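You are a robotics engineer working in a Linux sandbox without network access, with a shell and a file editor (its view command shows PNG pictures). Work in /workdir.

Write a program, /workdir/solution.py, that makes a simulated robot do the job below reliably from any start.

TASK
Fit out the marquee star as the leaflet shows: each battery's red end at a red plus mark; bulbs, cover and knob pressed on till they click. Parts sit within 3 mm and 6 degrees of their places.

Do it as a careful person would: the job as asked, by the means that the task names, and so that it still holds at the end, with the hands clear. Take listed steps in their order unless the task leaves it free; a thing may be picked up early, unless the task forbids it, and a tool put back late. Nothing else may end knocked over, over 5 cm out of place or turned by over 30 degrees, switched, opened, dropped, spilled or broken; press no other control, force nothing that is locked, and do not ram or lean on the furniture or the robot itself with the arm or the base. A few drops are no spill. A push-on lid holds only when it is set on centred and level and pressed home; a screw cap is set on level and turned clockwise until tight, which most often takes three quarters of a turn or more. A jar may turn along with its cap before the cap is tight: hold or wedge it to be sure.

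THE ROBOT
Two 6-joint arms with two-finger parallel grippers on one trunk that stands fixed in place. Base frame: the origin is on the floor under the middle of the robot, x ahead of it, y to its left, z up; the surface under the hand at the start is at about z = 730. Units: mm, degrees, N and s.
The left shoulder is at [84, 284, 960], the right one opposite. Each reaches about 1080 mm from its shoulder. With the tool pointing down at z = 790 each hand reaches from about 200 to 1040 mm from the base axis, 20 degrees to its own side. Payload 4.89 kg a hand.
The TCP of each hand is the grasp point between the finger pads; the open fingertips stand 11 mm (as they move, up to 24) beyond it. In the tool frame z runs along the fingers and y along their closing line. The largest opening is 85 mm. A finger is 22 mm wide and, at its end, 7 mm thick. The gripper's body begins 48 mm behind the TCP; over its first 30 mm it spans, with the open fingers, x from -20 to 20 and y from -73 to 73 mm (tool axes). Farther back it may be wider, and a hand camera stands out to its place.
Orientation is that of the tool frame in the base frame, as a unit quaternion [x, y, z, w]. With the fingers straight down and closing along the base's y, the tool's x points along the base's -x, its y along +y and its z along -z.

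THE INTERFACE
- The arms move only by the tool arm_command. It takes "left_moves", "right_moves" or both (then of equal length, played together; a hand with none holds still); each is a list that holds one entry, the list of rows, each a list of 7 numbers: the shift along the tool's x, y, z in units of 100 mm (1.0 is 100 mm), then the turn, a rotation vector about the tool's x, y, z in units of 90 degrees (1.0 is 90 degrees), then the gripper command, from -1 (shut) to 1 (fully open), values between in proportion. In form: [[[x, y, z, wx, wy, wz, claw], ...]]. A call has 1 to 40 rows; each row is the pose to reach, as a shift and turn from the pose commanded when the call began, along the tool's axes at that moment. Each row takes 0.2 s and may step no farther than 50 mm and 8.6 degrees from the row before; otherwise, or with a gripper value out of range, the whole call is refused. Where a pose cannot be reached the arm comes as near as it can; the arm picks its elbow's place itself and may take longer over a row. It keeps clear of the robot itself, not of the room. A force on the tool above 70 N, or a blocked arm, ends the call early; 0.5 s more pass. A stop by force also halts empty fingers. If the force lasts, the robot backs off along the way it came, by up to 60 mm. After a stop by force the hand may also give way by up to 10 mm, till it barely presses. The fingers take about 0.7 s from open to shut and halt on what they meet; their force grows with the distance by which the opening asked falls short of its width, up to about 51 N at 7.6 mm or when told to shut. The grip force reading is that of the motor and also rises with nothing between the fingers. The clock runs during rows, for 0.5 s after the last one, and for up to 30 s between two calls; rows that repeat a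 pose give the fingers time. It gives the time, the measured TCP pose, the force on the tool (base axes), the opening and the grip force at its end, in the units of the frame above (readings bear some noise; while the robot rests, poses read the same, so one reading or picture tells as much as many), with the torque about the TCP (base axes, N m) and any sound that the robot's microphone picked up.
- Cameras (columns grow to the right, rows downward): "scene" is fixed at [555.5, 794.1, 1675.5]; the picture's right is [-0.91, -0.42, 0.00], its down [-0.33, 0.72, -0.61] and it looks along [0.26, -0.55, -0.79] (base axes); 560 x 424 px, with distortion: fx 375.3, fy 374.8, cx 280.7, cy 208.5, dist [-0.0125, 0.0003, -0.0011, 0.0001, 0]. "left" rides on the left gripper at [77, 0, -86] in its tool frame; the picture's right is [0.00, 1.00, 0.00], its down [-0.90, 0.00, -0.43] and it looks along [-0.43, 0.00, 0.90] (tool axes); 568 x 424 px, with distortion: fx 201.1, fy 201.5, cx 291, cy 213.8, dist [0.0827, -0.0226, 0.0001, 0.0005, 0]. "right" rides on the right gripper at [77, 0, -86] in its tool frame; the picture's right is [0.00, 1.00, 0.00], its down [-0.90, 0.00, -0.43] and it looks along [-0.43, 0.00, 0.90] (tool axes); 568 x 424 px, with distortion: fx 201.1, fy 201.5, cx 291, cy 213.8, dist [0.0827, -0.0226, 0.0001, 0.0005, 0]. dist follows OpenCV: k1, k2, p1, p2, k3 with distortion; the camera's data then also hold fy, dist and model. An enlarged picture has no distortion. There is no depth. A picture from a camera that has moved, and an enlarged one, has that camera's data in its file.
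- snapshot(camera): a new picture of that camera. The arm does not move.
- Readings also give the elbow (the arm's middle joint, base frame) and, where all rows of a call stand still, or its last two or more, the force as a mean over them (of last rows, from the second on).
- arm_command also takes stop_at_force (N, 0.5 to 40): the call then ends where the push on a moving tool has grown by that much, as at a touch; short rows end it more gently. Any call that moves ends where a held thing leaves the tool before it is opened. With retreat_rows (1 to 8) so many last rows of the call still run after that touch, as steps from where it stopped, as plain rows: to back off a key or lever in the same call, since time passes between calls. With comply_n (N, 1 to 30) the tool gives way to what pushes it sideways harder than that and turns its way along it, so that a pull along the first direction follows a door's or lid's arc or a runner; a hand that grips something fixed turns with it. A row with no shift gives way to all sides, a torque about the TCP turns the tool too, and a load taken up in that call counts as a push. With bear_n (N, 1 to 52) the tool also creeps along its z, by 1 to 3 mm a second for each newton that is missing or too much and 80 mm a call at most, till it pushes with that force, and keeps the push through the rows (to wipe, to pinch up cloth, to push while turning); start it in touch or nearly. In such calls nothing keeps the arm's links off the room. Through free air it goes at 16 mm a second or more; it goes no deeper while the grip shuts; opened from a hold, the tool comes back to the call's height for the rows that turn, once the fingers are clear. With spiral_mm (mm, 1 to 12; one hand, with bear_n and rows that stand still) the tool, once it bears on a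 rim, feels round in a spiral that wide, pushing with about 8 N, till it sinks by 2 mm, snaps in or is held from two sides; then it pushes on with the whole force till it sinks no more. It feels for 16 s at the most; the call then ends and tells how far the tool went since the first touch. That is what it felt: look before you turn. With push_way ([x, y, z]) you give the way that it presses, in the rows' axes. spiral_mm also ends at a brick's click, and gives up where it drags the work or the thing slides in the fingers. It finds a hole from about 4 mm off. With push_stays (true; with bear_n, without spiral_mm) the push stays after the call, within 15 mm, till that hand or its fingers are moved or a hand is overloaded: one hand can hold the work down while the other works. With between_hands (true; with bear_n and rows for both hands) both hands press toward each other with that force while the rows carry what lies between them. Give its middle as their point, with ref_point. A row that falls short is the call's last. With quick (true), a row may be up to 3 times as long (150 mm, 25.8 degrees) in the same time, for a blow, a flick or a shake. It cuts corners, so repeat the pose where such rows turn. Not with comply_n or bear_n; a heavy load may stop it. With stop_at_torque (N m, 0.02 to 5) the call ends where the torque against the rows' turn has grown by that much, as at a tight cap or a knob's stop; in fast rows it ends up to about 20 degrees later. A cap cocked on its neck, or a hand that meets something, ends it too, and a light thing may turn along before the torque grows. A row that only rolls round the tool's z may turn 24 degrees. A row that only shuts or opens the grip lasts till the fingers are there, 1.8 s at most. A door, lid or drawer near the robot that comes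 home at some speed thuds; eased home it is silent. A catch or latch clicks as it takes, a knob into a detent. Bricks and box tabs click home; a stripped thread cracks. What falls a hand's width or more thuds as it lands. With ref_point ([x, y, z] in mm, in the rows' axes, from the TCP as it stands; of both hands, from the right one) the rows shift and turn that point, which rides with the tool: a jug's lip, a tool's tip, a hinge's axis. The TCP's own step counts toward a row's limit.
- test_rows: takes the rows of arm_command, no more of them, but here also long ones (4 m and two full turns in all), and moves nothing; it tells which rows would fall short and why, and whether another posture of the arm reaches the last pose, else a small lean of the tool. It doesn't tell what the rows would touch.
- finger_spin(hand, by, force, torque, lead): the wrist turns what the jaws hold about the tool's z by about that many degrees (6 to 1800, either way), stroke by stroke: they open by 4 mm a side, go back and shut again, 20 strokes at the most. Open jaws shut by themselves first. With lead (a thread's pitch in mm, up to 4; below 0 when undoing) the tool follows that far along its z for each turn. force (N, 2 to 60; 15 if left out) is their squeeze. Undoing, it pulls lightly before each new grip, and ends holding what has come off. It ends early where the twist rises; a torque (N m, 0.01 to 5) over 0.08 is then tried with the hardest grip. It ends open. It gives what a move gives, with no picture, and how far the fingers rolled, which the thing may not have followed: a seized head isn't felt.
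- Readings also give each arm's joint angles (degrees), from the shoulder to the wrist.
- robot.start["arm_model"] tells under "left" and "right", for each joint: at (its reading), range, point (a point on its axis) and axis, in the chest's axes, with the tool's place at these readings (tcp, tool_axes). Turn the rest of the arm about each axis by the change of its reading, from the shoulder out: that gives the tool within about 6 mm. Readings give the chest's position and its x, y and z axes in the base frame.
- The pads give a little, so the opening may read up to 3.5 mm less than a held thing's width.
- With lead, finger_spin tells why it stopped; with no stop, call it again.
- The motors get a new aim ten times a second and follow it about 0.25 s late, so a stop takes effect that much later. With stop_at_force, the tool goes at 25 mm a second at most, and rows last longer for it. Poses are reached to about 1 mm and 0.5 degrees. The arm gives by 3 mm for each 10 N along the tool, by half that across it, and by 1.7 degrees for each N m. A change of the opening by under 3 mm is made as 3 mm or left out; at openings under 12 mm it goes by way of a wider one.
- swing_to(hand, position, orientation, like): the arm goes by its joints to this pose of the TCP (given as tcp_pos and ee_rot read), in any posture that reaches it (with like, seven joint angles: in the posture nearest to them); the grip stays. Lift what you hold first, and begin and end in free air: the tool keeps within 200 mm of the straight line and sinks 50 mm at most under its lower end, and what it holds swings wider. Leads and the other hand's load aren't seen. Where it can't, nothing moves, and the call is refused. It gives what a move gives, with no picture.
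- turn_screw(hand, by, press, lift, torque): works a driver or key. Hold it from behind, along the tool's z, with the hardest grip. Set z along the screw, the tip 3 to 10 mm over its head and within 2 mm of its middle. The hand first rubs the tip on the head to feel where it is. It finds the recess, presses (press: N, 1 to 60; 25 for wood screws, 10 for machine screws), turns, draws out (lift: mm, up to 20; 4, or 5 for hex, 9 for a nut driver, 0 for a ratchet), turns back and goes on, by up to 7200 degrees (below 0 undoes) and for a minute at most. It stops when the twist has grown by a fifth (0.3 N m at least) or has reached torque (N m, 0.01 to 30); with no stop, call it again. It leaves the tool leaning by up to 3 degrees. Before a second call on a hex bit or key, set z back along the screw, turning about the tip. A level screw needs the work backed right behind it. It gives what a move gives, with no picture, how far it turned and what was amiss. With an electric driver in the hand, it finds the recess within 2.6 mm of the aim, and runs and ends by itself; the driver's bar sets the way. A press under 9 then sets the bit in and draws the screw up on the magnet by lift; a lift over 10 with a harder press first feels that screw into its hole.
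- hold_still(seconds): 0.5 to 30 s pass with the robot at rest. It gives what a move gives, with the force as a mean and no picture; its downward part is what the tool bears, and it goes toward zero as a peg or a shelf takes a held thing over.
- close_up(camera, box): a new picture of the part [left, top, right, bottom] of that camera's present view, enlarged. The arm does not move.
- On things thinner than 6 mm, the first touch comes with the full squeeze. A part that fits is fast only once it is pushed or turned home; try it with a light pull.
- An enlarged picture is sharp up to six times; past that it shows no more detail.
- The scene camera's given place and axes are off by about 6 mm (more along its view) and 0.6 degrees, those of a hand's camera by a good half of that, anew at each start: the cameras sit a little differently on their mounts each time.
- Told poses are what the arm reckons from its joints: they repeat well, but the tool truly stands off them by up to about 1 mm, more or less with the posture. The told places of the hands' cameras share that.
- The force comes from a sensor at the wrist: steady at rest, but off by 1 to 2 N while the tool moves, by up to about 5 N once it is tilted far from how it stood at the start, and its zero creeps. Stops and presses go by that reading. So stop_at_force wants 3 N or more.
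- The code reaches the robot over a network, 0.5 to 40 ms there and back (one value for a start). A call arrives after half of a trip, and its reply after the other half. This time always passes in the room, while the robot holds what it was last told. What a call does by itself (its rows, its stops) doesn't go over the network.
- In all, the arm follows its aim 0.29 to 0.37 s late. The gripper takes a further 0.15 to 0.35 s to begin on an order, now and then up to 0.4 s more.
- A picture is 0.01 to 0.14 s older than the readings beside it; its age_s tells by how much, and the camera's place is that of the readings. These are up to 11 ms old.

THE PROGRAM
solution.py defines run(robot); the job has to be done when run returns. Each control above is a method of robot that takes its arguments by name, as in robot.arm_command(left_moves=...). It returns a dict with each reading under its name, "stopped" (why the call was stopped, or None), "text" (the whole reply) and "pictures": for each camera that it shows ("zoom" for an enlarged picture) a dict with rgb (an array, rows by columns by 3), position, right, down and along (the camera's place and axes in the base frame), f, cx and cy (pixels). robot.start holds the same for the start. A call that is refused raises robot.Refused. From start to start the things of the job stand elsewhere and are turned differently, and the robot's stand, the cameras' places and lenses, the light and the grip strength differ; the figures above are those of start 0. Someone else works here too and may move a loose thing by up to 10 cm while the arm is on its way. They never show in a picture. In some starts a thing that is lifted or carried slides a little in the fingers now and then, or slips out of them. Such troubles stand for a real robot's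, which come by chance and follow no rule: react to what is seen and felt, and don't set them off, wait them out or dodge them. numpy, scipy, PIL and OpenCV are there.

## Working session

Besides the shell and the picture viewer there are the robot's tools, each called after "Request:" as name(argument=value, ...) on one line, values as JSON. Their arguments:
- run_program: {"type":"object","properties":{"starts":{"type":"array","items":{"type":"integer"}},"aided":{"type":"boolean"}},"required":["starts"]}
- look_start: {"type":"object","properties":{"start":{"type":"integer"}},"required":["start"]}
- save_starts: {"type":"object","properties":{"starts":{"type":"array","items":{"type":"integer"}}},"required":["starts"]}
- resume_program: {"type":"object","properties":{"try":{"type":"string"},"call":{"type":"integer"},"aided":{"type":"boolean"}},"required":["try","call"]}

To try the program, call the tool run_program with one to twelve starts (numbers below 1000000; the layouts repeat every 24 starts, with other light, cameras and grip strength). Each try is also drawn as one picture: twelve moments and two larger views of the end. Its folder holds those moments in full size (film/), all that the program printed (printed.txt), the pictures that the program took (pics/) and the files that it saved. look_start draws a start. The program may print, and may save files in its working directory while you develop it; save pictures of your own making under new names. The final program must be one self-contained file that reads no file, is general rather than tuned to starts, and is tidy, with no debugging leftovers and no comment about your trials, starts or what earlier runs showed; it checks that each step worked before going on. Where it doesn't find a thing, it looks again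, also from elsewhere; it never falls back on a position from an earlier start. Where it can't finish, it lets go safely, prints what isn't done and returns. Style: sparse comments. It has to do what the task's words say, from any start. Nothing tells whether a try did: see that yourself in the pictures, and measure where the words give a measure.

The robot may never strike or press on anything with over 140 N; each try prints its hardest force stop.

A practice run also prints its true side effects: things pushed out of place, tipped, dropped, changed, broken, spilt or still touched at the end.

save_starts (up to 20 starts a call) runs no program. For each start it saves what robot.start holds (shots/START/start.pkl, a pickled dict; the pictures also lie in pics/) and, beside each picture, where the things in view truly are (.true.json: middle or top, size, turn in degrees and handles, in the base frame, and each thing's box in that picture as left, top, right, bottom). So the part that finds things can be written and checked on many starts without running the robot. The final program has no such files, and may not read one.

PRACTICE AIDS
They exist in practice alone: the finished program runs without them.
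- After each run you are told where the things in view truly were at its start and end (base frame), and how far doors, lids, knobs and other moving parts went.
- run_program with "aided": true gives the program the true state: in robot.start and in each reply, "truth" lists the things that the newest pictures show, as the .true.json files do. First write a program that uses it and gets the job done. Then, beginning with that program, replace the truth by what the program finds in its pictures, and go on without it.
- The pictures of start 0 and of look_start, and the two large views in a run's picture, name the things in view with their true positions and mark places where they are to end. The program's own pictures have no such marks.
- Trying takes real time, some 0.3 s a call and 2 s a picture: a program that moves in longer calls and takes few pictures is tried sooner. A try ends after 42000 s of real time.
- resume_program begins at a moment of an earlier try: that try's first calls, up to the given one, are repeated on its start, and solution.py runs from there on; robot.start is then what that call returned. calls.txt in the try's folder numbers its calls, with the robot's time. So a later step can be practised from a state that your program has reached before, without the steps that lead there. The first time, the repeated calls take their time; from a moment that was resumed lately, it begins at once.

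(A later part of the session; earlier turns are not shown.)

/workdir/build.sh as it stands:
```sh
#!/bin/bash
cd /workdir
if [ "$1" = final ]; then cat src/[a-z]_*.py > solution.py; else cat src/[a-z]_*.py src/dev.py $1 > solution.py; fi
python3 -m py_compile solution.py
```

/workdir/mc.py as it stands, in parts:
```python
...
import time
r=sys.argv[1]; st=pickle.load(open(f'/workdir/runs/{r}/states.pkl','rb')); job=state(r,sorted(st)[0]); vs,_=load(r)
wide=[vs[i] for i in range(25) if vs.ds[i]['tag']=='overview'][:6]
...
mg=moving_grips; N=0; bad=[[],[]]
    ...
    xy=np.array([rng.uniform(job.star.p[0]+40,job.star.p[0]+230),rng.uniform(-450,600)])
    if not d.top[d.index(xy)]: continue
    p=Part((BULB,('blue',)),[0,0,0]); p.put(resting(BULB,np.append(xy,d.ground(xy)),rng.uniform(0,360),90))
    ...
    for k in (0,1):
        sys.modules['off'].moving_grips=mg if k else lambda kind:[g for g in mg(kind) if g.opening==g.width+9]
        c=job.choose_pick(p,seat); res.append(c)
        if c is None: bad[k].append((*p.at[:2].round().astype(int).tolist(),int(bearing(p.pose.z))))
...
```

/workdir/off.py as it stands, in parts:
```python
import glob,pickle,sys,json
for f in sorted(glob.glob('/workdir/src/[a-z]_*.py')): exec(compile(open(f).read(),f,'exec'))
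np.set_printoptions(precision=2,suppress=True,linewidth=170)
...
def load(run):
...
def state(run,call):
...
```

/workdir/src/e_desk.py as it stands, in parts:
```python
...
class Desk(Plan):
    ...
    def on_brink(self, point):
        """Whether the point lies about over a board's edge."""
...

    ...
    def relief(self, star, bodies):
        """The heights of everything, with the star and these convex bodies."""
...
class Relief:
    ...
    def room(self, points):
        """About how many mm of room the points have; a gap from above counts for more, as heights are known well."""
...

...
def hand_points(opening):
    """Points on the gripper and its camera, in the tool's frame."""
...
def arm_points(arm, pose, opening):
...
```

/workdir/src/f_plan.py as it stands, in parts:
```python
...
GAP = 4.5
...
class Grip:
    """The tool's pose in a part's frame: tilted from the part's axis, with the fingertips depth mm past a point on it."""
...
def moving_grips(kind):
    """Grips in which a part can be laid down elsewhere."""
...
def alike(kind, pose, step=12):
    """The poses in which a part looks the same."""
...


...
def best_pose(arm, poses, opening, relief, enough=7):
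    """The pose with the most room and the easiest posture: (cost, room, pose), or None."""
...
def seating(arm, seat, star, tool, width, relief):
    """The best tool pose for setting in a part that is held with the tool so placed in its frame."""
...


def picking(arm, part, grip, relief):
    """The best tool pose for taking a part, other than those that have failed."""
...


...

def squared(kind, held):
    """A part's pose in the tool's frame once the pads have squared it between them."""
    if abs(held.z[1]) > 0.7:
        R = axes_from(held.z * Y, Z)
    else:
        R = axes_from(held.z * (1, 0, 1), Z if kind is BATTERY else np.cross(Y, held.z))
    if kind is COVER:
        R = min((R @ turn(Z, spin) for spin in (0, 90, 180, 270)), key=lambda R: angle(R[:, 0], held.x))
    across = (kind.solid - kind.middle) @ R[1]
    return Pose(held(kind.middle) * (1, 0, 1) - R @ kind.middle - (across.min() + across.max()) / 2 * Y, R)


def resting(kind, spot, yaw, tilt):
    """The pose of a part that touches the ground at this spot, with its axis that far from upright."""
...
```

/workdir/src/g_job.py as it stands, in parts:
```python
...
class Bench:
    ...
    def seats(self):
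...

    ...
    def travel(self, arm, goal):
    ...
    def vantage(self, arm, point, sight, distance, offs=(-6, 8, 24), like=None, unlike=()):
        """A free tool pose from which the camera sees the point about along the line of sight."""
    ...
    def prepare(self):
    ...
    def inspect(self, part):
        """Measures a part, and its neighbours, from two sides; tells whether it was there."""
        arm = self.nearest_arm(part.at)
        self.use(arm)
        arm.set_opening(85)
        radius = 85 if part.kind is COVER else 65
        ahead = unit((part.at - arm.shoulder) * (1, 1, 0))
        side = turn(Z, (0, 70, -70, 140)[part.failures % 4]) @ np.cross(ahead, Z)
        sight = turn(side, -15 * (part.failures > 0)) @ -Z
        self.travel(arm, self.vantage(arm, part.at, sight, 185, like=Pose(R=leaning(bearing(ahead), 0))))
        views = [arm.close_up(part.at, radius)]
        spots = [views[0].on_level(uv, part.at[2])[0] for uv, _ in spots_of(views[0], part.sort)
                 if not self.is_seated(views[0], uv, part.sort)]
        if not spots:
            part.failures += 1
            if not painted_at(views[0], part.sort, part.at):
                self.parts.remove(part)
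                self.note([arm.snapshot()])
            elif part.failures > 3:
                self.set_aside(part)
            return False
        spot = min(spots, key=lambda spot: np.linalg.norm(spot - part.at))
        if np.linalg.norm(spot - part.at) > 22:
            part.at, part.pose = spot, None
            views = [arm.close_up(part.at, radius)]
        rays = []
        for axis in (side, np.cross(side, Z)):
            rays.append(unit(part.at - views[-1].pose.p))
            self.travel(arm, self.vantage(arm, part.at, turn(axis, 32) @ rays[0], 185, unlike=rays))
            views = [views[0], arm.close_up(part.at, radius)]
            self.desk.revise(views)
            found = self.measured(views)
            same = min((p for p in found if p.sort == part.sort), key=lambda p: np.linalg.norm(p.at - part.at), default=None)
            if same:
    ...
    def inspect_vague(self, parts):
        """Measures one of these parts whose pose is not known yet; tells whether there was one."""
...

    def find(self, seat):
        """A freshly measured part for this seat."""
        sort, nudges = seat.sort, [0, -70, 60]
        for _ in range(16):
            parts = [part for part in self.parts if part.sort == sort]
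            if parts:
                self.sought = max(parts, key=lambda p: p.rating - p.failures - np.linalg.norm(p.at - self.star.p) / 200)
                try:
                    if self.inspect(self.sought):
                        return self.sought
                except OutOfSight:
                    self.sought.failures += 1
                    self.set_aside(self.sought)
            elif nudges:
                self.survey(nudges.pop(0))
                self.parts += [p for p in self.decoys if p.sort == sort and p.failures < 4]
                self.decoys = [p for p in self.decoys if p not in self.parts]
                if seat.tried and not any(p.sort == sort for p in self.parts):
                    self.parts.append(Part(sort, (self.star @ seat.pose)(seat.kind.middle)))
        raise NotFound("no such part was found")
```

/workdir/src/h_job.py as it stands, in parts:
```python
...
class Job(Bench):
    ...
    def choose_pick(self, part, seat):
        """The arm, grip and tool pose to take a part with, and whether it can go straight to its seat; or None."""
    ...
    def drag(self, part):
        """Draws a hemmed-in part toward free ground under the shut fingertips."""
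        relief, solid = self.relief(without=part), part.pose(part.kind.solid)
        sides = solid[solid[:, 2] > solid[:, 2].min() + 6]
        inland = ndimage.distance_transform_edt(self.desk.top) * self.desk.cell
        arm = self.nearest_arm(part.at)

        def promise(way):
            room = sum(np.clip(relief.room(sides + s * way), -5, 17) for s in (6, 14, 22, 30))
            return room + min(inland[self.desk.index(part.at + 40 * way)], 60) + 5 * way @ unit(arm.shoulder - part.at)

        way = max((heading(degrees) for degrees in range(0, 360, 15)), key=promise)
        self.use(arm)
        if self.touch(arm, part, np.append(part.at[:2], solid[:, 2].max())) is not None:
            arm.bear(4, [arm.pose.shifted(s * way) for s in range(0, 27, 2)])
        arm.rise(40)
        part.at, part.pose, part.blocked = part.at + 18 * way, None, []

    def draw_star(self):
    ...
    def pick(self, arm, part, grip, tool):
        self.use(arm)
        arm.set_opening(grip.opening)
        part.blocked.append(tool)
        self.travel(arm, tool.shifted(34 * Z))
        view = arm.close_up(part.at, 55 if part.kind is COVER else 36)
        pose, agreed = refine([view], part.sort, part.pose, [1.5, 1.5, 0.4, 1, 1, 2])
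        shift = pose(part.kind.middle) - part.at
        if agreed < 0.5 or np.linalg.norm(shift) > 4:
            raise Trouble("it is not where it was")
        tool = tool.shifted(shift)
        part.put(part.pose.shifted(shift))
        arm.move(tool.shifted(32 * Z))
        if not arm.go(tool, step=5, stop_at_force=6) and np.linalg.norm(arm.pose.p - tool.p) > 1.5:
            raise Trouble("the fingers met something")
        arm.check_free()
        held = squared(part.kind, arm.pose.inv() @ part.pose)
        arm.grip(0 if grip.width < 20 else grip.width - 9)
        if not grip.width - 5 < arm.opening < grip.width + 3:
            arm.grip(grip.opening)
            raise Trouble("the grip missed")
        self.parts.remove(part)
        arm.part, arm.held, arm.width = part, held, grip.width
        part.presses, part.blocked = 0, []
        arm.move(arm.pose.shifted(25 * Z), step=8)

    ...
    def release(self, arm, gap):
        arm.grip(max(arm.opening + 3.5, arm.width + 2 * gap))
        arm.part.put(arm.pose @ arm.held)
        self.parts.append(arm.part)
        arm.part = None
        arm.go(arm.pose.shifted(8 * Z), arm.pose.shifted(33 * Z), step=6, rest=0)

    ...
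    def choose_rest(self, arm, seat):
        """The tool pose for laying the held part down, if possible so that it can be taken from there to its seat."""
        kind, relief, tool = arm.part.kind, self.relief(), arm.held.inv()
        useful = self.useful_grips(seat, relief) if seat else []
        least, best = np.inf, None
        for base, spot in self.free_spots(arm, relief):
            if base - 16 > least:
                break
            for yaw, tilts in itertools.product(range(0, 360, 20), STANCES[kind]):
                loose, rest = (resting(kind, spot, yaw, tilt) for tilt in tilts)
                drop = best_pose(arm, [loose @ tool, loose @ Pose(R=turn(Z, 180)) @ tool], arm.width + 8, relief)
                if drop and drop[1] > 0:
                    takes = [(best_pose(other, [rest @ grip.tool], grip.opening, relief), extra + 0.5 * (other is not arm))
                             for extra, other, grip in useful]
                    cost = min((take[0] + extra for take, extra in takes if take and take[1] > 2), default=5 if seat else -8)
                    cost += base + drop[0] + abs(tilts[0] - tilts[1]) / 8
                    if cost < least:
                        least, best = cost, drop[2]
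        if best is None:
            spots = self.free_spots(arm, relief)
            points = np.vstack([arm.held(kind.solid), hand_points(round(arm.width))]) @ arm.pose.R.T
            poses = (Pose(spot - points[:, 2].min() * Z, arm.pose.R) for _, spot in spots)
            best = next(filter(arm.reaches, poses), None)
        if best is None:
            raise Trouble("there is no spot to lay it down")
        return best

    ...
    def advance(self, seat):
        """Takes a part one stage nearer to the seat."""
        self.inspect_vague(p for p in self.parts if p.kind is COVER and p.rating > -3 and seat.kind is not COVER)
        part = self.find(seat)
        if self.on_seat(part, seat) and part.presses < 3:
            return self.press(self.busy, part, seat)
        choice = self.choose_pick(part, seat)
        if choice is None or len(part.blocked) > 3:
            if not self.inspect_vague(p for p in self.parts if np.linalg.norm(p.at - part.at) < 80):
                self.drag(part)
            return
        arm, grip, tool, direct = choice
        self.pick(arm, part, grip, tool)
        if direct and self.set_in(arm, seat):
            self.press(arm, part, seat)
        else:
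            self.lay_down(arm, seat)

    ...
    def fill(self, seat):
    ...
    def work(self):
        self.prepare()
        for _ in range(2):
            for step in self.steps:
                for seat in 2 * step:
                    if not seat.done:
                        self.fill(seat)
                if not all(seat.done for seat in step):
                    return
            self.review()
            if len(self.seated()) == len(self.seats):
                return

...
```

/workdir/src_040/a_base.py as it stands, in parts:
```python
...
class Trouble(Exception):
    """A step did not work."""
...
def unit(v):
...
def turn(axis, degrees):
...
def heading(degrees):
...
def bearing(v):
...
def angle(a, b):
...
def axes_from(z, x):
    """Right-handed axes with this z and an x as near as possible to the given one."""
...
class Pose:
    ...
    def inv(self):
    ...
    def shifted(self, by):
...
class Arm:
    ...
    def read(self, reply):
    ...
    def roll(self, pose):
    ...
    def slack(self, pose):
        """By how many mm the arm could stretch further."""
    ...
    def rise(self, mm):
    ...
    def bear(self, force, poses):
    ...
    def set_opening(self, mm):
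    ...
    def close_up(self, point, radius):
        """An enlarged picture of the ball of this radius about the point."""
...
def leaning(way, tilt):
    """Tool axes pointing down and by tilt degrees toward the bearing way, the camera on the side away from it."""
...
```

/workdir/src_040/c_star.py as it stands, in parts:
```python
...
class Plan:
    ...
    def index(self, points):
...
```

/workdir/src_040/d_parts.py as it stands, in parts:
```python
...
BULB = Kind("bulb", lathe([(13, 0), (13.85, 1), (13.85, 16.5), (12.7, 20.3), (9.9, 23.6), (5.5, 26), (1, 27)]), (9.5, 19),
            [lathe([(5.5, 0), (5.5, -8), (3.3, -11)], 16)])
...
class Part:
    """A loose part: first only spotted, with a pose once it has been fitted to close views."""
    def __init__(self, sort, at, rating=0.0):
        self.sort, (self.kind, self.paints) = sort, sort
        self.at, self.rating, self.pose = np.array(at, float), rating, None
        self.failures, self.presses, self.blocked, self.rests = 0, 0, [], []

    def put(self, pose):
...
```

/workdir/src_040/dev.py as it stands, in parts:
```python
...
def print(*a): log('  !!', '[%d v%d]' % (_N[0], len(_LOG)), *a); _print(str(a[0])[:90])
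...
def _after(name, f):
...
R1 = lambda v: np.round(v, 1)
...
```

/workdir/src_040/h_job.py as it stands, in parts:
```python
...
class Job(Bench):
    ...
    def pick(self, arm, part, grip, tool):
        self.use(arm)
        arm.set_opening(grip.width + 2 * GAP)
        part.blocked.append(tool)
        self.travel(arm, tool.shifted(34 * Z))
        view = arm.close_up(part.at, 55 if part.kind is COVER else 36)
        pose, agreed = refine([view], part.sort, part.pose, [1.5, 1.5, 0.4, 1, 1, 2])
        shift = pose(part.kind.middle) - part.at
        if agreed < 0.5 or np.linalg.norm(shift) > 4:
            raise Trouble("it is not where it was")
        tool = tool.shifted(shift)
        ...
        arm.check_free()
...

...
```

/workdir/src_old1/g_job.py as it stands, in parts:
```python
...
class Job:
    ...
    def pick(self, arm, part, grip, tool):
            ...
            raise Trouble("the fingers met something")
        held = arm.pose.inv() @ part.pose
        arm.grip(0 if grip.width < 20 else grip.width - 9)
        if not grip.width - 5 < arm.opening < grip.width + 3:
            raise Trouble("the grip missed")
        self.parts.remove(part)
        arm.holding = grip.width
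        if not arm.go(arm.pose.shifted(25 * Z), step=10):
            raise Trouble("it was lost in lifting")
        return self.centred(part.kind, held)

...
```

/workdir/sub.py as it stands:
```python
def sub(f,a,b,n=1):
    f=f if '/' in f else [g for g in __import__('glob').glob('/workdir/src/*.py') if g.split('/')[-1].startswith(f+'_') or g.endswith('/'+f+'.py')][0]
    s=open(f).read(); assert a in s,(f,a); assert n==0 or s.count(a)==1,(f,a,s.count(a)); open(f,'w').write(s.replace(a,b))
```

View /tmp/a.png

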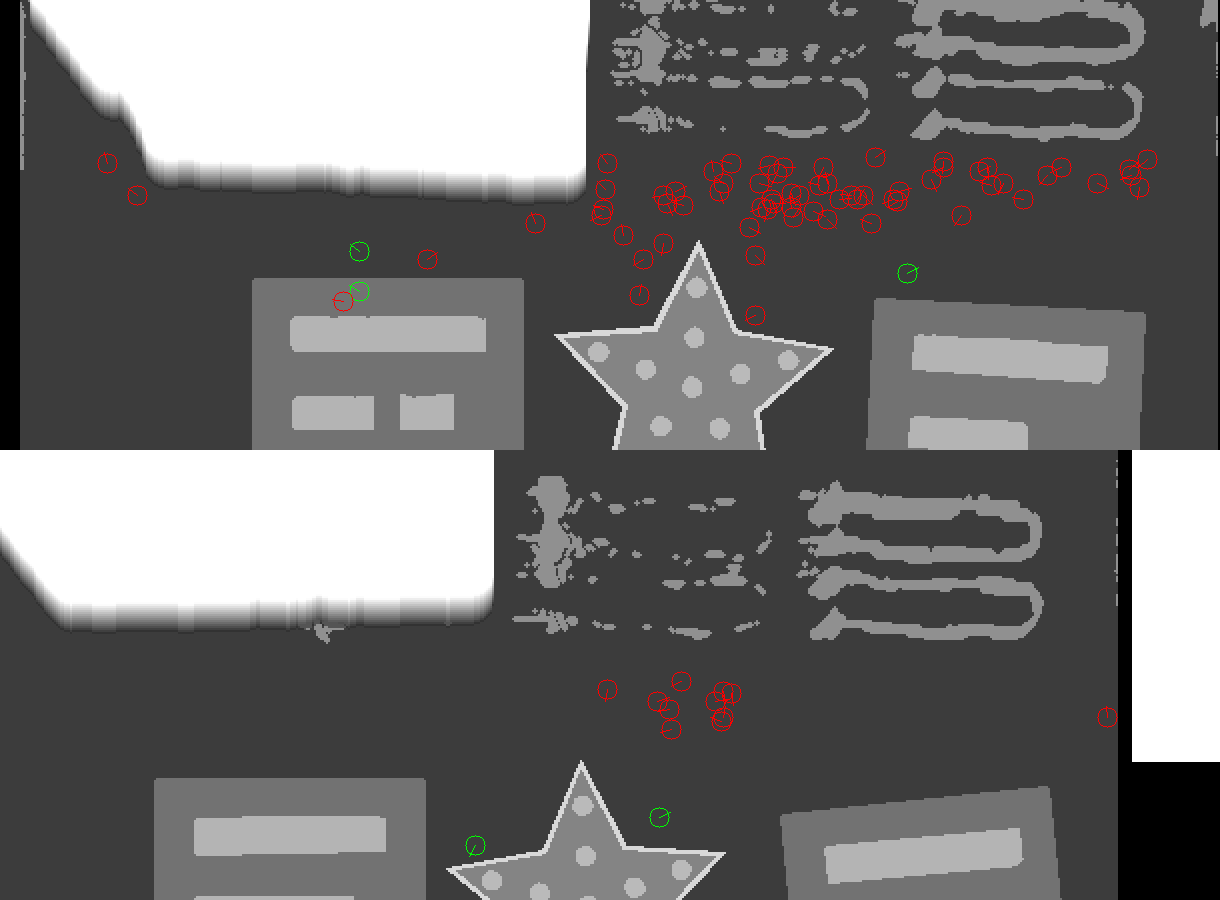

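```bash
cd /workdir && cat > /tmp/k.py <<'EOF'
import sys; sys.path.insert(0,'/workdir')
from off import *
for r,cases in (('039_start57',[(1028,-22,70),(1039,30,99),(1033,-408,5),(1106,369,-120)]),('041_start200',[(1090,-67,161),(1083,-262,142),(1039,273,-49)])):
  st=pickle.load(open(f'/workdir/runs/{r}/states.pkl','rb')); job=state(r,sorted(st)[0]); job.parts=[]; rel=job.relief(); d=job.desk
  a=job.arms[0]; print(r,[a.shoulder for a in job.arms],a.upper,a.fore,a.link,a.hand,a.offset)
  for x,y,yaw in cases:
    p=Part((BULB,('blue',)),[0,0,0]); p.put(resting(BULB,np.array([x,y,730.]),yaw,90)); print(x,y,yaw)
    for arm in job.arms:
        L=[]
        for g in moving_grips(BULB):
            for pose in alike(BULB,p.pose):
                t=pose@g.tool
                if t.z[2]<-.4 and abs(t.y[2])<.45: L.append((round(arm.slack(t)),round(arm.roll(t)),round(rel.room(arm_points(arm,t,g.opening)),1),t.z.round(2).tolist(),round(g.opening)))
        L.sort(key=lambda l:-l[0]); print('  ',arm.side,L[:2],'| with room',[l for l in L if l[2]>-2][:2])
  for tilt in (0,10,20,30,40,50,60,70):
    t=Pose([1000,a.shoulder[1],745],leaning(0,tilt)); print(tilt,round(a.slack(t)),end='; ')
EOF
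./py /tmp/k.py | sed 's/np.float64//g'
```

```text
039_start57 [array([ 59.9, 420. , 960. ]), array([  59.9, -420. ,  960. ])] 425.05053930167657 392.0345350100789 99.97305000000006 241.99496 -134.01088
1028 -22 70
   left [(20, 2, (-117.6), [0.81, -0.3, -0.5], 47), (20, -178, (-117.6), [0.81, -0.3, -0.5], 47)] | with room [(15, -178, (10.6), [0.7, -0.25, -0.67], 47), (13, -178, (6.4), [0.7, -0.25, -0.67], 47)]
   right [(25, -61, (-4.9), [0.51, 0.43, -0.75], 36), (25, 119, (-4.9), [0.51, 0.43, -0.75], 36)] | with room [(4, -59, (-1.2), [0.48, 0.19, -0.86], 36), (4, 121, (-1.2), [0.48, 0.19, -0.86], 36)]
1039 30 99
   left [(14, -133, (-12.5), [0.6, -0.25, -0.76], 41), (14, 47, (-12.5), [0.6, -0.25, -0.76], 41)] | with room [(-4, 160, (10.6), [0.73, 0.12, -0.67], 47), (-6, 160, (6.4), [0.73, 0.12, -0.67], 47)]
   right [(0, 5, (-101.0), [0.86, 0.14, -0.5], 47), (0, -175, (-95.8), [0.86, 0.14, -0.5], 47)] | with room [(-4, -173, (10.6), [0.73, 0.12, -0.67], 47), (-6, -173, (6.4), [0.73, 0.12, -0.67], 47)]
1033 -408 5
   left [(-209, -46, (-2204.1), [0.6, -0.28, -0.75], 36), (-209, 134, (-2204.1), [0.6, -0.28, -0.75], 36)] | with room [(-236, 47, (10.6), [0.06, -0.74, -0.67], 47), (-236, -133, (10.6), [0.06, -0.74, -0.67], 47)]
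   right [(119, -9, (-2242.5), [0.82, 0.07, -0.57], 36), (119, 171, (-2242.5), [0.82, 0.07, -0.57], 36)] | with room [(-39, 83, (5.0), [0.04, -0.41, -0.91], 47), (-39, 83, (5.0), [0.04, -0.41, -0.91], 47)]
1106 369 -120
   left [(19, 143, (-12.5), [0.65, 0.02, -0.76], 41), (19, -37, (-12.5), [0.65, 0.02, -0.76], 41)] | with room [(-7, 121, (-1.2), [0.5, 0.11, -0.86], 36), (-7, -59, (-1.2), [0.5, 0.11, -0.86], 36)]
   right [(-226, 143, (-85.6), [0.61, 0.59, -0.52], 36), (-231, 151, (-52.5), [0.51, 0.65, -0.56], 36)] | with room [(-282, 146, (-1.2), [0.5, 0.11, -0.86], 36), (-282, -34, (-1.2), [0.5, 0.11, -0.86], 36)]
0 -14; 10 28; 20 64; 30 94; 40 115; 50 126; 60 126; 70 115; 041_start200 [array([ 59.9, 420. , 960.2]), array([  59.9, -420. ,  960.2])] 424.99213680714195 392.01279608470486 99.98566999999998 242.03917 -133.95885
1090 -67 161
   left [(-56, 172, (-56.6), [0.74, -0.38, -0.56], 36), (-57, 162, (-82.3), [0.7, -0.49, -0.52], 36)] | with room [(-82, 176, (6.5), [0.49, -0.35, -0.8], 36), (-82, -4, (6.5), [0.49, -0.35, -0.8], 36)]
   right [(-21, -142, (-4.9), [0.65, 0.13, -0.75], 36), (-21, 38, (-4.9), [0.65, 0.13, -0.75], 36)] | with room [(-41, -146, (6.5), [0.6, -0.03, -0.8], 36), (-41, 34, (6.5), [0.6, -0.03, -0.8], 36)]
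1083 -262 142
   left [(-146, -173, (-45.5), [0.65, -0.5, -0.57], 36), (-147, -164, (-59.1), [0.72, -0.41, -0.56], 36)] | with room [(-176, -170, (17.0), [0.45, -0.35, -0.82], 36), (-176, -165, (6.5), [0.56, -0.22, -0.8], 36)]
   right [(30, -158, (-12.5), [0.61, 0.22, -0.76], 41), (30, 22, (-12.5), [0.61, 0.22, -0.76], 41)] | with room [(9, -136, (-1.2), [0.5, 0.09, -0.86], 36), (9, 44, (-1.2), [0.5, 0.09, -0.86], 36)]
1039 273 -49
   left [(87, 55, (-48.3), [0.63, -0.21, -0.75], 36), (87, -125, (-48.3), [0.63, -0.21, -0.75], 36)] | with room [(-62, 73, (1.0), [0.0, -0.0, -1.0], 41), (-62, -107, (1.0), [0.0, -0.0, -1.0], 41)]
   right [(-112, 173, (-102.9), [0.65, 0.57, -0.5], 47), (-112, -7, (-102.9), [0.65, 0.57, -0.5], 47)] | with room [(-276, 103, (1.0), [0.0, -0.0, -1.0], 41), (-276, -77, (1.0), [0.0, -0.0, -1.0], 41)]
0 -14; 10 27; 20 64; 30 94; 40 115; 50 126; 60 126; 70 114; 
```

```bash
cd /workdir && cp src_040/f_plan.py src_040/h_job.py src/ && cat > /tmp/e.py <<'EOF'
from sub import sub
sub('f', '''        self.width, self.cost = width, cost


def seating_grips''', '''        self.width, self.span, self.cost = width, width, cost


def seating_grips''')
sub('f', '''def picking(arm, part, grip, relief):
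    """The best tool pose for taking a part, other than those that have failed."""
    poses = [pose @ grip.tool for pose in alike(part.kind, part.pose)]
    poses = [pose for pose in poses if all(angle(pose.z, old.z) > 8 or 8 < angle(pose.y, old.y) < 172 for old in part.blocked)]
    return best_pose(arm, poses, min(85, grip.width + 2 * GAP), relief)
''', '''def picking(arm, part, grip, relief, places=None):
    """The best tool pose for taking a part, other than those that have failed."""
    poses = [pose @ grip.tool for pose in places or alike(part.kind, part.pose)]
    poses = [pose for pose in poses if all(angle(pose.z, old.z) > 8 or 8 < angle(pose.y, old.y) < 172 for old in part.blocked)]
    return best_pose(arm, poses, min(85, grip.span + 2 * GAP), relief)


def askew_grips(part):
    """Level grips of a bulb from every side, each with the place that it counts from; the pads may turn the bulb."""
    for way in range(0, 360, 10):
        sideways = heading(way + 90)
        across = (part.pose(BULB.solid) - part.at) @ sideways
        place = Pose(part.at + (across.min() + across.max()) / 2 * sideways - 3 * part.pose.z, turn(Z, way))
        for tilt, depth, roll in itertools.product((0, 20, 32, 42, 50), (6, 3.5), (0, 180)):
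            grip = Grip(27.5, 0, tilt, depth, roll, (6 - depth) / 2 + 2 * abs(np.sin(2 * np.radians(angle(part.pose.z, sideways)))))
            grip.span = np.ptp(across)
            yield grip, place
''')
sub('h', '''    def touch(self, arm, part, point):
''', '''    def choose_askew(self, part):
        """A pick for a bulb that allows of no square grip, or None."""
        relief = self.relief(without=part)
        picks = [(arm, grip, picking(arm, part, grip, relief, [place])) for grip, place in askew_grips(part) for arm in self.arms]
        picks = [(pick[0] + grip.cost, (arm, grip, pick[2], False)) for arm, grip, pick in picks if pick and pick[1] > -2]
        return min(picks, key=lambda pick: pick[0], default=(0, None))[1]

    def touch(self, arm, part, point):
''')
EOF
PYTHONPATH=. python3 /tmp/e.py; python3 - <<'EOF'
s=open('/workdir/mc.py').read()
s=s.replace("""        sys.modules['off'].moving_grips=mg if k else lambda kind:[g for g in mg(kind) if g.opening==g.width+9]
        c=job.choose_pick(p,seat); res.append(c)""","""        c=job.choose_askew(p) if k else job.choose_pick(p,seat)""")
s=s.replace("if not d.top[d.index(xy)]: continue","if not d.top[d.index(xy)] or abs(xy[1]-job.star.p[1])<130: continue")
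open('/workdir/mc.py','w').write(s)
EOF
time (./py mc.py 041_start200 1 250 > /tmp/b1.txt 2>&1 & ./py mc.py 034_start20 2 250 > /tmp/b2.txt 2>&1; wait); cat /tmp/b1.txt /tmp/b2.txt | cut -c1-60; python3 -c "
import cv2,numpy as np
cv2.imwrite('/tmp/a.png',np.vstack([cv2.imread('/tmp/m1.png'),cv2.imread('/tmp/m2.png')]))"
```

```text
041_start200 250 43 23 [(1102, -132, 163), (1135, -292, 173)
034_start20 250 75 46 [(1121, 194, -61), (1134, -212, -111),
real	0m27.416s
user	0m50.421s
sys	0m0.669s
```

View /tmp/a.png

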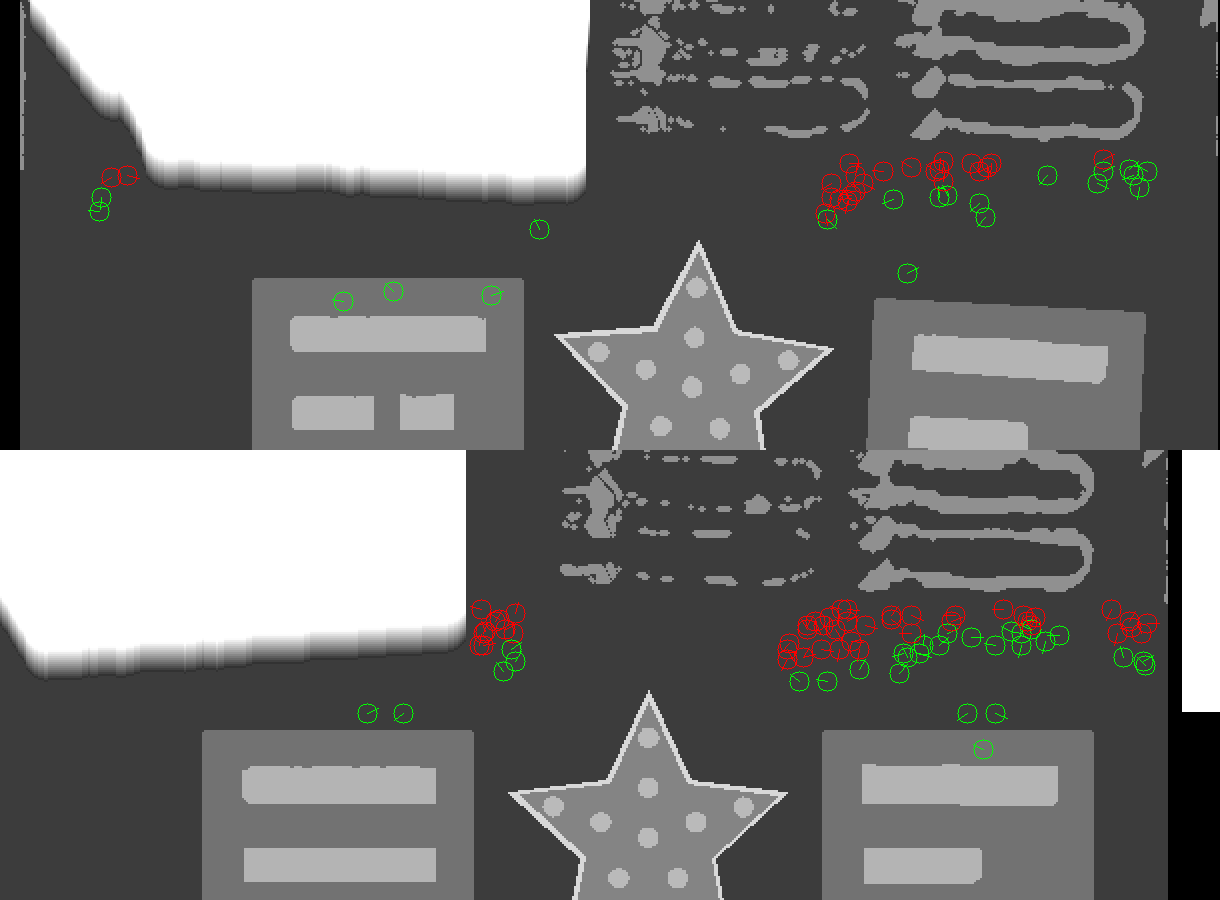

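```bash
cd /workdir && cat > /tmp/e.py <<'EOF'
from sub import sub
sub('f', '''def squared(kind, held):
    """A part's pose in the tool's frame once the pads have squared it between them."""
    if abs(held.z[1]) > 0.7:
        R = axes_from(held.z * Y, Z)
    else:
''', '''def squared(kind, held, opening):
    """A part's pose in the tool's frame once the pads have closed on it to this opening."""
    R = held.R
    if abs(held.z[1]) < 0.95 and opening < np.ptp(kind.solid[:, 0]) + 2.5:
''')
sub('h', '''        arm.set_opening(grip.width + 2 * GAP)
''', '''        arm.set_opening(grip.span + 2 * GAP)
''')
sub('h', '''        held = squared(part.kind, arm.pose.inv() @ part.pose)
        arm.grip(0 if grip.width < 20 else grip.width - 9)
        if not grip.width - 5 < arm.opening < grip.width + 3:
            arm.grip(grip.width + 2 * GAP)
            raise Trouble("the grip missed")
        self.parts.remove(part)
        arm.part, arm.held, arm.width = part, held, grip.width
''', '''        held = arm.pose.inv() @ part.pose
        arm.grip(0 if grip.width < 20 else grip.width - 9)
        if not grip.width - 5 < arm.opening < grip.span + 3:
            arm.grip(grip.span + 2 * GAP)
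            raise Trouble("the grip missed")
        self.parts.remove(part)
        arm.part, arm.held, arm.width = part, squared(part.kind, held, arm.opening), grip.width
''')
sub('h', '''        arm.grip(max(arm.opening + 3.5, arm.width + 2 * gap))
''', '''        arm.grip(max(arm.opening, arm.width) + 2 * gap)
''')
sub('h', '''@ tool], arm.width + 8, relief)''', '''@ tool], arm.opening + 8, relief)''')
sub('h', '''hand_points(round(arm.width))''', '''hand_points(round(arm.opening))''')
sub('h', '''        if choice is None or len(part.blocked) > 3:
            if not self.inspect_vague(p for p in self.parts if np.linalg.norm(p.at - part.at) < 80):
                self.drag(part)
            return
        arm, grip, tool, direct = choice
''', '''        if choice is None or len(part.blocked) > 3:
            if self.inspect_vague(p for p in self.parts if np.linalg.norm(p.at - part.at) < 80):
                return
            choice = self.choose_askew(part) if part.kind is BULB and len(part.blocked) < 6 else None
            if choice is None:
                return self.drag(part)
        arm, grip, tool, direct = choice
''')
sub('h', '''            return room + min(inland[self.desk.index(part.at + 40 * way)], 60) + 5 * way @ unit(arm.shoulder - part.at)
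''', '''            in_vain = sum(np.linalg.norm(at - part.at) < 5 and way @ old > 0.8 for at, old in part.drags)
            return room + min(inland[self.desk.index(part.at + 40 * way)], 60) + 5 * way @ unit(arm.shoulder - part.at) - 25 * in_vain
''')
sub('h', '''        if self.touch(arm, part, np.append(part.at[:2], solid[:, 2].max())) is not None:
            arm.bear(4, [arm.pose.shifted(s * way) for s in range(0, 27, 2)])
        arm.rise(40)
        part.at, part.pose, part.blocked = part.at + 18 * way, None, []
''', '''        part.drags.append((part.at, way))
        if self.touch(arm, part, np.append(part.at[:2], solid[:, 2].max() - 1) - 5 * way) is not None:
            arm.bear(4, [arm.pose.shifted(s * way) for s in range(0, 21, 2)])
        arm.rise(40)
        part.at, part.pose, part.blocked = part.at + 10 * way, None, []
''')
sub('d', '''        self.failures, self.presses, self.blocked, self.rests = 0, 0, [], []
''', '''        self.failures = self.presses = 0
        self.blocked, self.rests, self.drags = [], [], []
''')
sub('h', '''                for seat in 2 * step:
''', '''                urgent = [part.sort for part in self.parts if self.may_roll_off(part)]
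                for seat in 2 * sorted(step, key=lambda seat: seat.sort not in urgent):
''')
sub('g', '''    def find(self, seat):
''', '''    def may_roll_off(self, part):
        return part.kind is BULB and part.rating > -2 and self.desk.on_brink(part.at)

    def promise(self, part):
        return part.rating - part.failures + 1.5 * self.may_roll_off(part) - np.linalg.norm(part.at - self.star.p) / 200

    def find(self, seat):
''')
sub('g', '''key=lambda p: p.rating - p.failures - np.linalg.norm(p.at - self.star.p) / 200)''', '''key=self.promise)''')
sub('g', '''        self.travel(arm, self.vantage(arm, part.at, sight, 185, like=Pose(R=leaning(bearing(ahead), 0))))
        views = [arm.close_up(part.at, radius)]
        spots''', '''
        def look():
            self.travel(arm, self.vantage(arm, part.at, sight, 185, like=Pose(R=leaning(bearing(ahead), 0))))
            return [arm.close_up(part.at, radius)]

        views = look()
        spots''')
sub('g', '''            part.at, part.pose = spot, None
            views = [arm.close_up(part.at, radius)]
''', '''            part.at, part.pose = spot, None
            views = look()
''')
EOF
PYTHONPATH=. python3 /tmp/e.py; sed -i 's/def promise(way)/def prospect(way)/; s/key=promise)/key=prospect)/' src/h_job.py
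cat > /tmp/k.py <<'EOF'
import sys; sys.path.insert(0,'/workdir')
from off import *
for r in ('039_start57','041_start200','041_start210','034_start20','034_start23','033_start17'):
  st=pickle.load(open(f'/workdir/runs/{r}/states.pkl','rb')); job=state(r,sorted(st)[0]); o=[]
  for k,seat in enumerate(job.seats[:11]):
    res=[]
    for mode in (0,1):
        for j,s in enumerate(job.seats[:11]): s.done=(j<k) if mode==0 else (j!=k and j<(6 if k<6 else 11))
        rel=job.relief()
        b=[seating(arm,seat,job.star,g.tool,g.width,rel) for arm in job.arms for g in seating_grips(BULB)]
        res.append('/'.join('%.0f'%max([x[1] for x in bb if x],default=-99) for bb in (b[:2],b[2:])))
    o.append(res[0]+'>'+res[1])
  print(r,*o[1:])
EOF
./py /tmp/k.py
```

```text
039_start57 13/13>11/11 7/7>7/7 11/11>11/11 11/11>11/11 7/7>7/7 5/2>5/2 5/2>5/2 5/5>5/5 5/5>5/5 5/5>5/5
041_start200 13/13>11/11 7/7>7/7 11/11>11/11 11/11>11/11 11/7>11/7 2/2>2/2 5/2>5/2 5/5>5/5 5/5>5/5 2/5>2/5
041_start210 13/13>11/11 7/7>7/7 11/11>11/11 11/11>11/11 7/7>7/7 5/5>5/5 5/5>5/5 5/5>5/5 5/5>5/5 5/5>5/5
034_start20 13/12>11/11 7/7>7/7 11/11>11/11 11/11>11/11 11/7>11/7 2/-99>2/-99 5/-99>5/-99 5/5>5/5 5/5>5/5 5/5>5/5
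034_start23 17/17>11/11 7/7>7/7 11/11>11/11 11/11>11/11 7/7>7/7 5/2>5/2 5/2>5/2 5/5>5/5 5/5>5/5 5/5>5/5
033_start17 17/13>11/7 7/7>7/7 11/11>11/11 11/11>11/11 7/7>7/7 5/-99>5/-99 5/-99>5/-99 5/5>5/5 5/5>5/5 5/5>5/5
```

```bash
cd /workdir && cat > exp/askew.py <<'EOF'

_cp=Job.choose_pick; _K=[0]
def _cp2(self,part,seat):
    r=_cp(self,part,seat)
    if part.kind is BULB and abs(part.pose.z[2])<0.7 and not part.rests and not part.blocked: return None
    return r
Job.choose_pick=_cp2
_ag=askew_grips
def askew_grips(part):
    _K[0]+=1; want=(35,50,65,45,25,58)[_K[0]%6]
    for g,pl in _ag(part):
        a=abs(90-angle(part.pose.z,pl.y)); g.cost=abs(a-want)/2+abs(angle(g.tool.z,-Z)-42)/8
        yield g,pl
_after('choose_askew', lambda s, L, r: (r and (r[0].side, r[2].z, 'askew', R1(90-angle(L['part'].pose.z,r[2].y)), R1(r[1].span)),))
_w=Job.work
def _w2(self):
    self.prepare()
    for step in self.steps[:3]:
        for seat in step: self.fill(seat)
Job.work=_w2
EOF
./build.sh exp/askew.py
```

```text
(no output)
```

Request:
run_program(starts=[32,33])

```text
start 32: the program ran to its end; ended at 1026 s after 534 calls; force stops 0; side effects: none; picture: runs/042_start32/film.png
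truly, at the start (base frame, mm): marquee star middle [899.0, 7.0, 747.0], turned -93.0 degrees; star battery middle [779.0, -235.0, 750.0], turned -94.0 degrees; star battery middle [773.0, -340.0, 750.0], turned -94.0 degrees; marquee bulb middle [891.0, -465.0, 744.0], turned 92.0 degrees; marquee bulb middle [936.0, 305.0, 754.0], turned -89.0 degrees; marquee bulb middle [908.0, -362.0, 753.0], turned -49.0 degrees; marquee bulb middle [977.0, 434.0, 753.0], turned -91.0 degrees; marquee bulb middle [1023.0, -158.0, 744.0], turned 66.0 degrees; marquee bulb middle [885.0, 310.0, 758.0], turned -90.0 degrees; marquee bulb middle [837.0, -370.0, 753.0], turned -150.0 degrees; marquee bulb middle [718.0, 217.0, 744.0], turned 68.0 degrees; marquee bulb middle [1084.0, -325.0, 744.0], turned -148.0 degrees; marquee bulb middle [885.0, 235.0, 758.0], turned -90.0 degrees; marquee bulb middle [1046.0, 207.0, 744.0], turned 35.0 degrees; battery cover middle [793.0, 377.0, 748.0], turned 50.0 degrees; dimmer knob middle [715.0, 279.0, 741.0], turned -97.0 degrees
truly, at the end (base frame, mm): marquee star middle [900.0, 7.0, 747.0], turned -93.0 degrees; star battery middle [779.0, -235.0, 750.0], turned -94.0 degrees; star battery middle [773.0, -340.0, 750.0], turned -94.0 degrees; marquee bulb middle [912.0, 6.0, 761.0], turned -13.0 degrees; marquee bulb middle [962.0, 4.0, 761.0], turned 91.0 degrees; marquee bulb middle [925.0, -42.0, 761.0], turned 136.0 degrees; marquee bulb middle [829.0, -49.0, 761.0], turned 75.0 degrees; marquee bulb middle [873.0, 37.0, 761.0], turned -167.0 degrees; marquee bulb middle [930.0, 53.0, 761.0], turned -140.0 degrees; marquee bulb middle [1012.0, 2.0, 761.0], turned 66.0 degrees; marquee bulb middle [939.0, -90.0, 761.0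], turned 54.0 degrees; marquee bulb middle [870.0, -21.0, 761.0], turned 38.0 degrees; marquee bulb middle [834.0, 69.0, 761.0], turned -137.0 degrees; marquee bulb middle [947.0, 100.0, 761.0], turned 54.0 degrees; battery cover middle [793.0, 377.0, 748.0], turned 50.0 degrees; dimmer knob middle [715.0, 279.0, 741.0], turned -97.0 degrees
outer red bulb: it is not where it was
not done: far battery, near battery, knob, cover
real 1487 cpu 120 views 132

start 33: the program ran to its end; ended at 1096 s after 532 calls; force stops 0; side effects: none; picture: runs/042_start33/film.png
truly, at the start (base frame, mm): marquee star middle [830.0, 111.0, 747.0], turned -87.0 degrees; star battery middle [722.0, -174.0, 750.0], turned -85.0 degrees; star battery middle [732.0, -278.0, 750.0], turned -85.0 degrees; marquee bulb middle [782.0, -340.0, 753.0], turned 99.0 degrees; marquee bulb middle [874.0, 475.0, 753.0], turned 137.0 degrees; marquee bulb middle [768.0, -239.0, 753.0], turned 132.0 degrees; marquee bulb middle [1108.0, 374.0, 744.0], turned 150.0 degrees; marquee bulb middle [1012.0, -129.0, 744.0], turned -175.0 degrees; marquee bulb middle [785.0, 356.0, 753.0], turned -84.0 degrees; marquee bulb middle [837.0, -226.0, 754.0], turned 95.0 degrees; marquee bulb middle [808.0, 537.0, 753.0], turned -123.0 degrees; marquee bulb middle [970.0, -300.0, 744.0], turned 137.0 degrees; marquee bulb middle [835.0, 335.0, 758.0], turned -90.0 degrees; marquee bulb middle [1008.0, 300.0, 744.0], turned -85.0 degrees; battery cover middle [721.0, 426.0, 748.0], turned -17.0 degrees; dimmer knob middle [672.0, 289.0, 739.0], turned -132.0 degrees
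truly, at the end (base frame, mm): marquee star middle [831.0, 111.0, 747.0], turned -87.0 degrees; star battery middle [720.0, -174.0, 750.0], turned -85.0 degrees; star battery middle [730.0, -278.0, 750.0], turned -85.0 degrees; marquee bulb middle [843.0, 111.0, 761.0], turned 90.0 degrees; marquee bulb middle [943.0, 117.0, 761.0], turned 90.0 degrees; marquee bulb middle [879.0, 18.0, 761.0], turned 126.0 degrees; marquee bulb middle [766.0, 48.0, 761.0], turned -100.0 degrees; marquee bulb middle [759.0, 165.0, 761.0], turned -20.0 degrees; marquee bulb middle [868.0, 208.0, 761.0], turned 55.0 degrees; marquee bulb middle [893.0, 114.0, 761.0], turned 116.0 degrees; marquee bulb middle [861.0, 65.0, 761.0], turned 126.0 degrees; marquee bulb middle [804.0, 80.0, 761.0], turned 115.0 degrees; marquee bulb middle [801.0, 138.0, 761.0], turned -150.0 degrees; marquee bulb middle [856.0, 160.0, 761.0], turned 138.0 degrees; battery cover middle [721.0, 426.0, 748.0], turned -17.0 degrees; dimmer knob middle [672.0, 289.0, 739.0], turned -132.0 degrees
not done: far battery, near battery, knob, cover
real 1611 cpu 141 views 122
```

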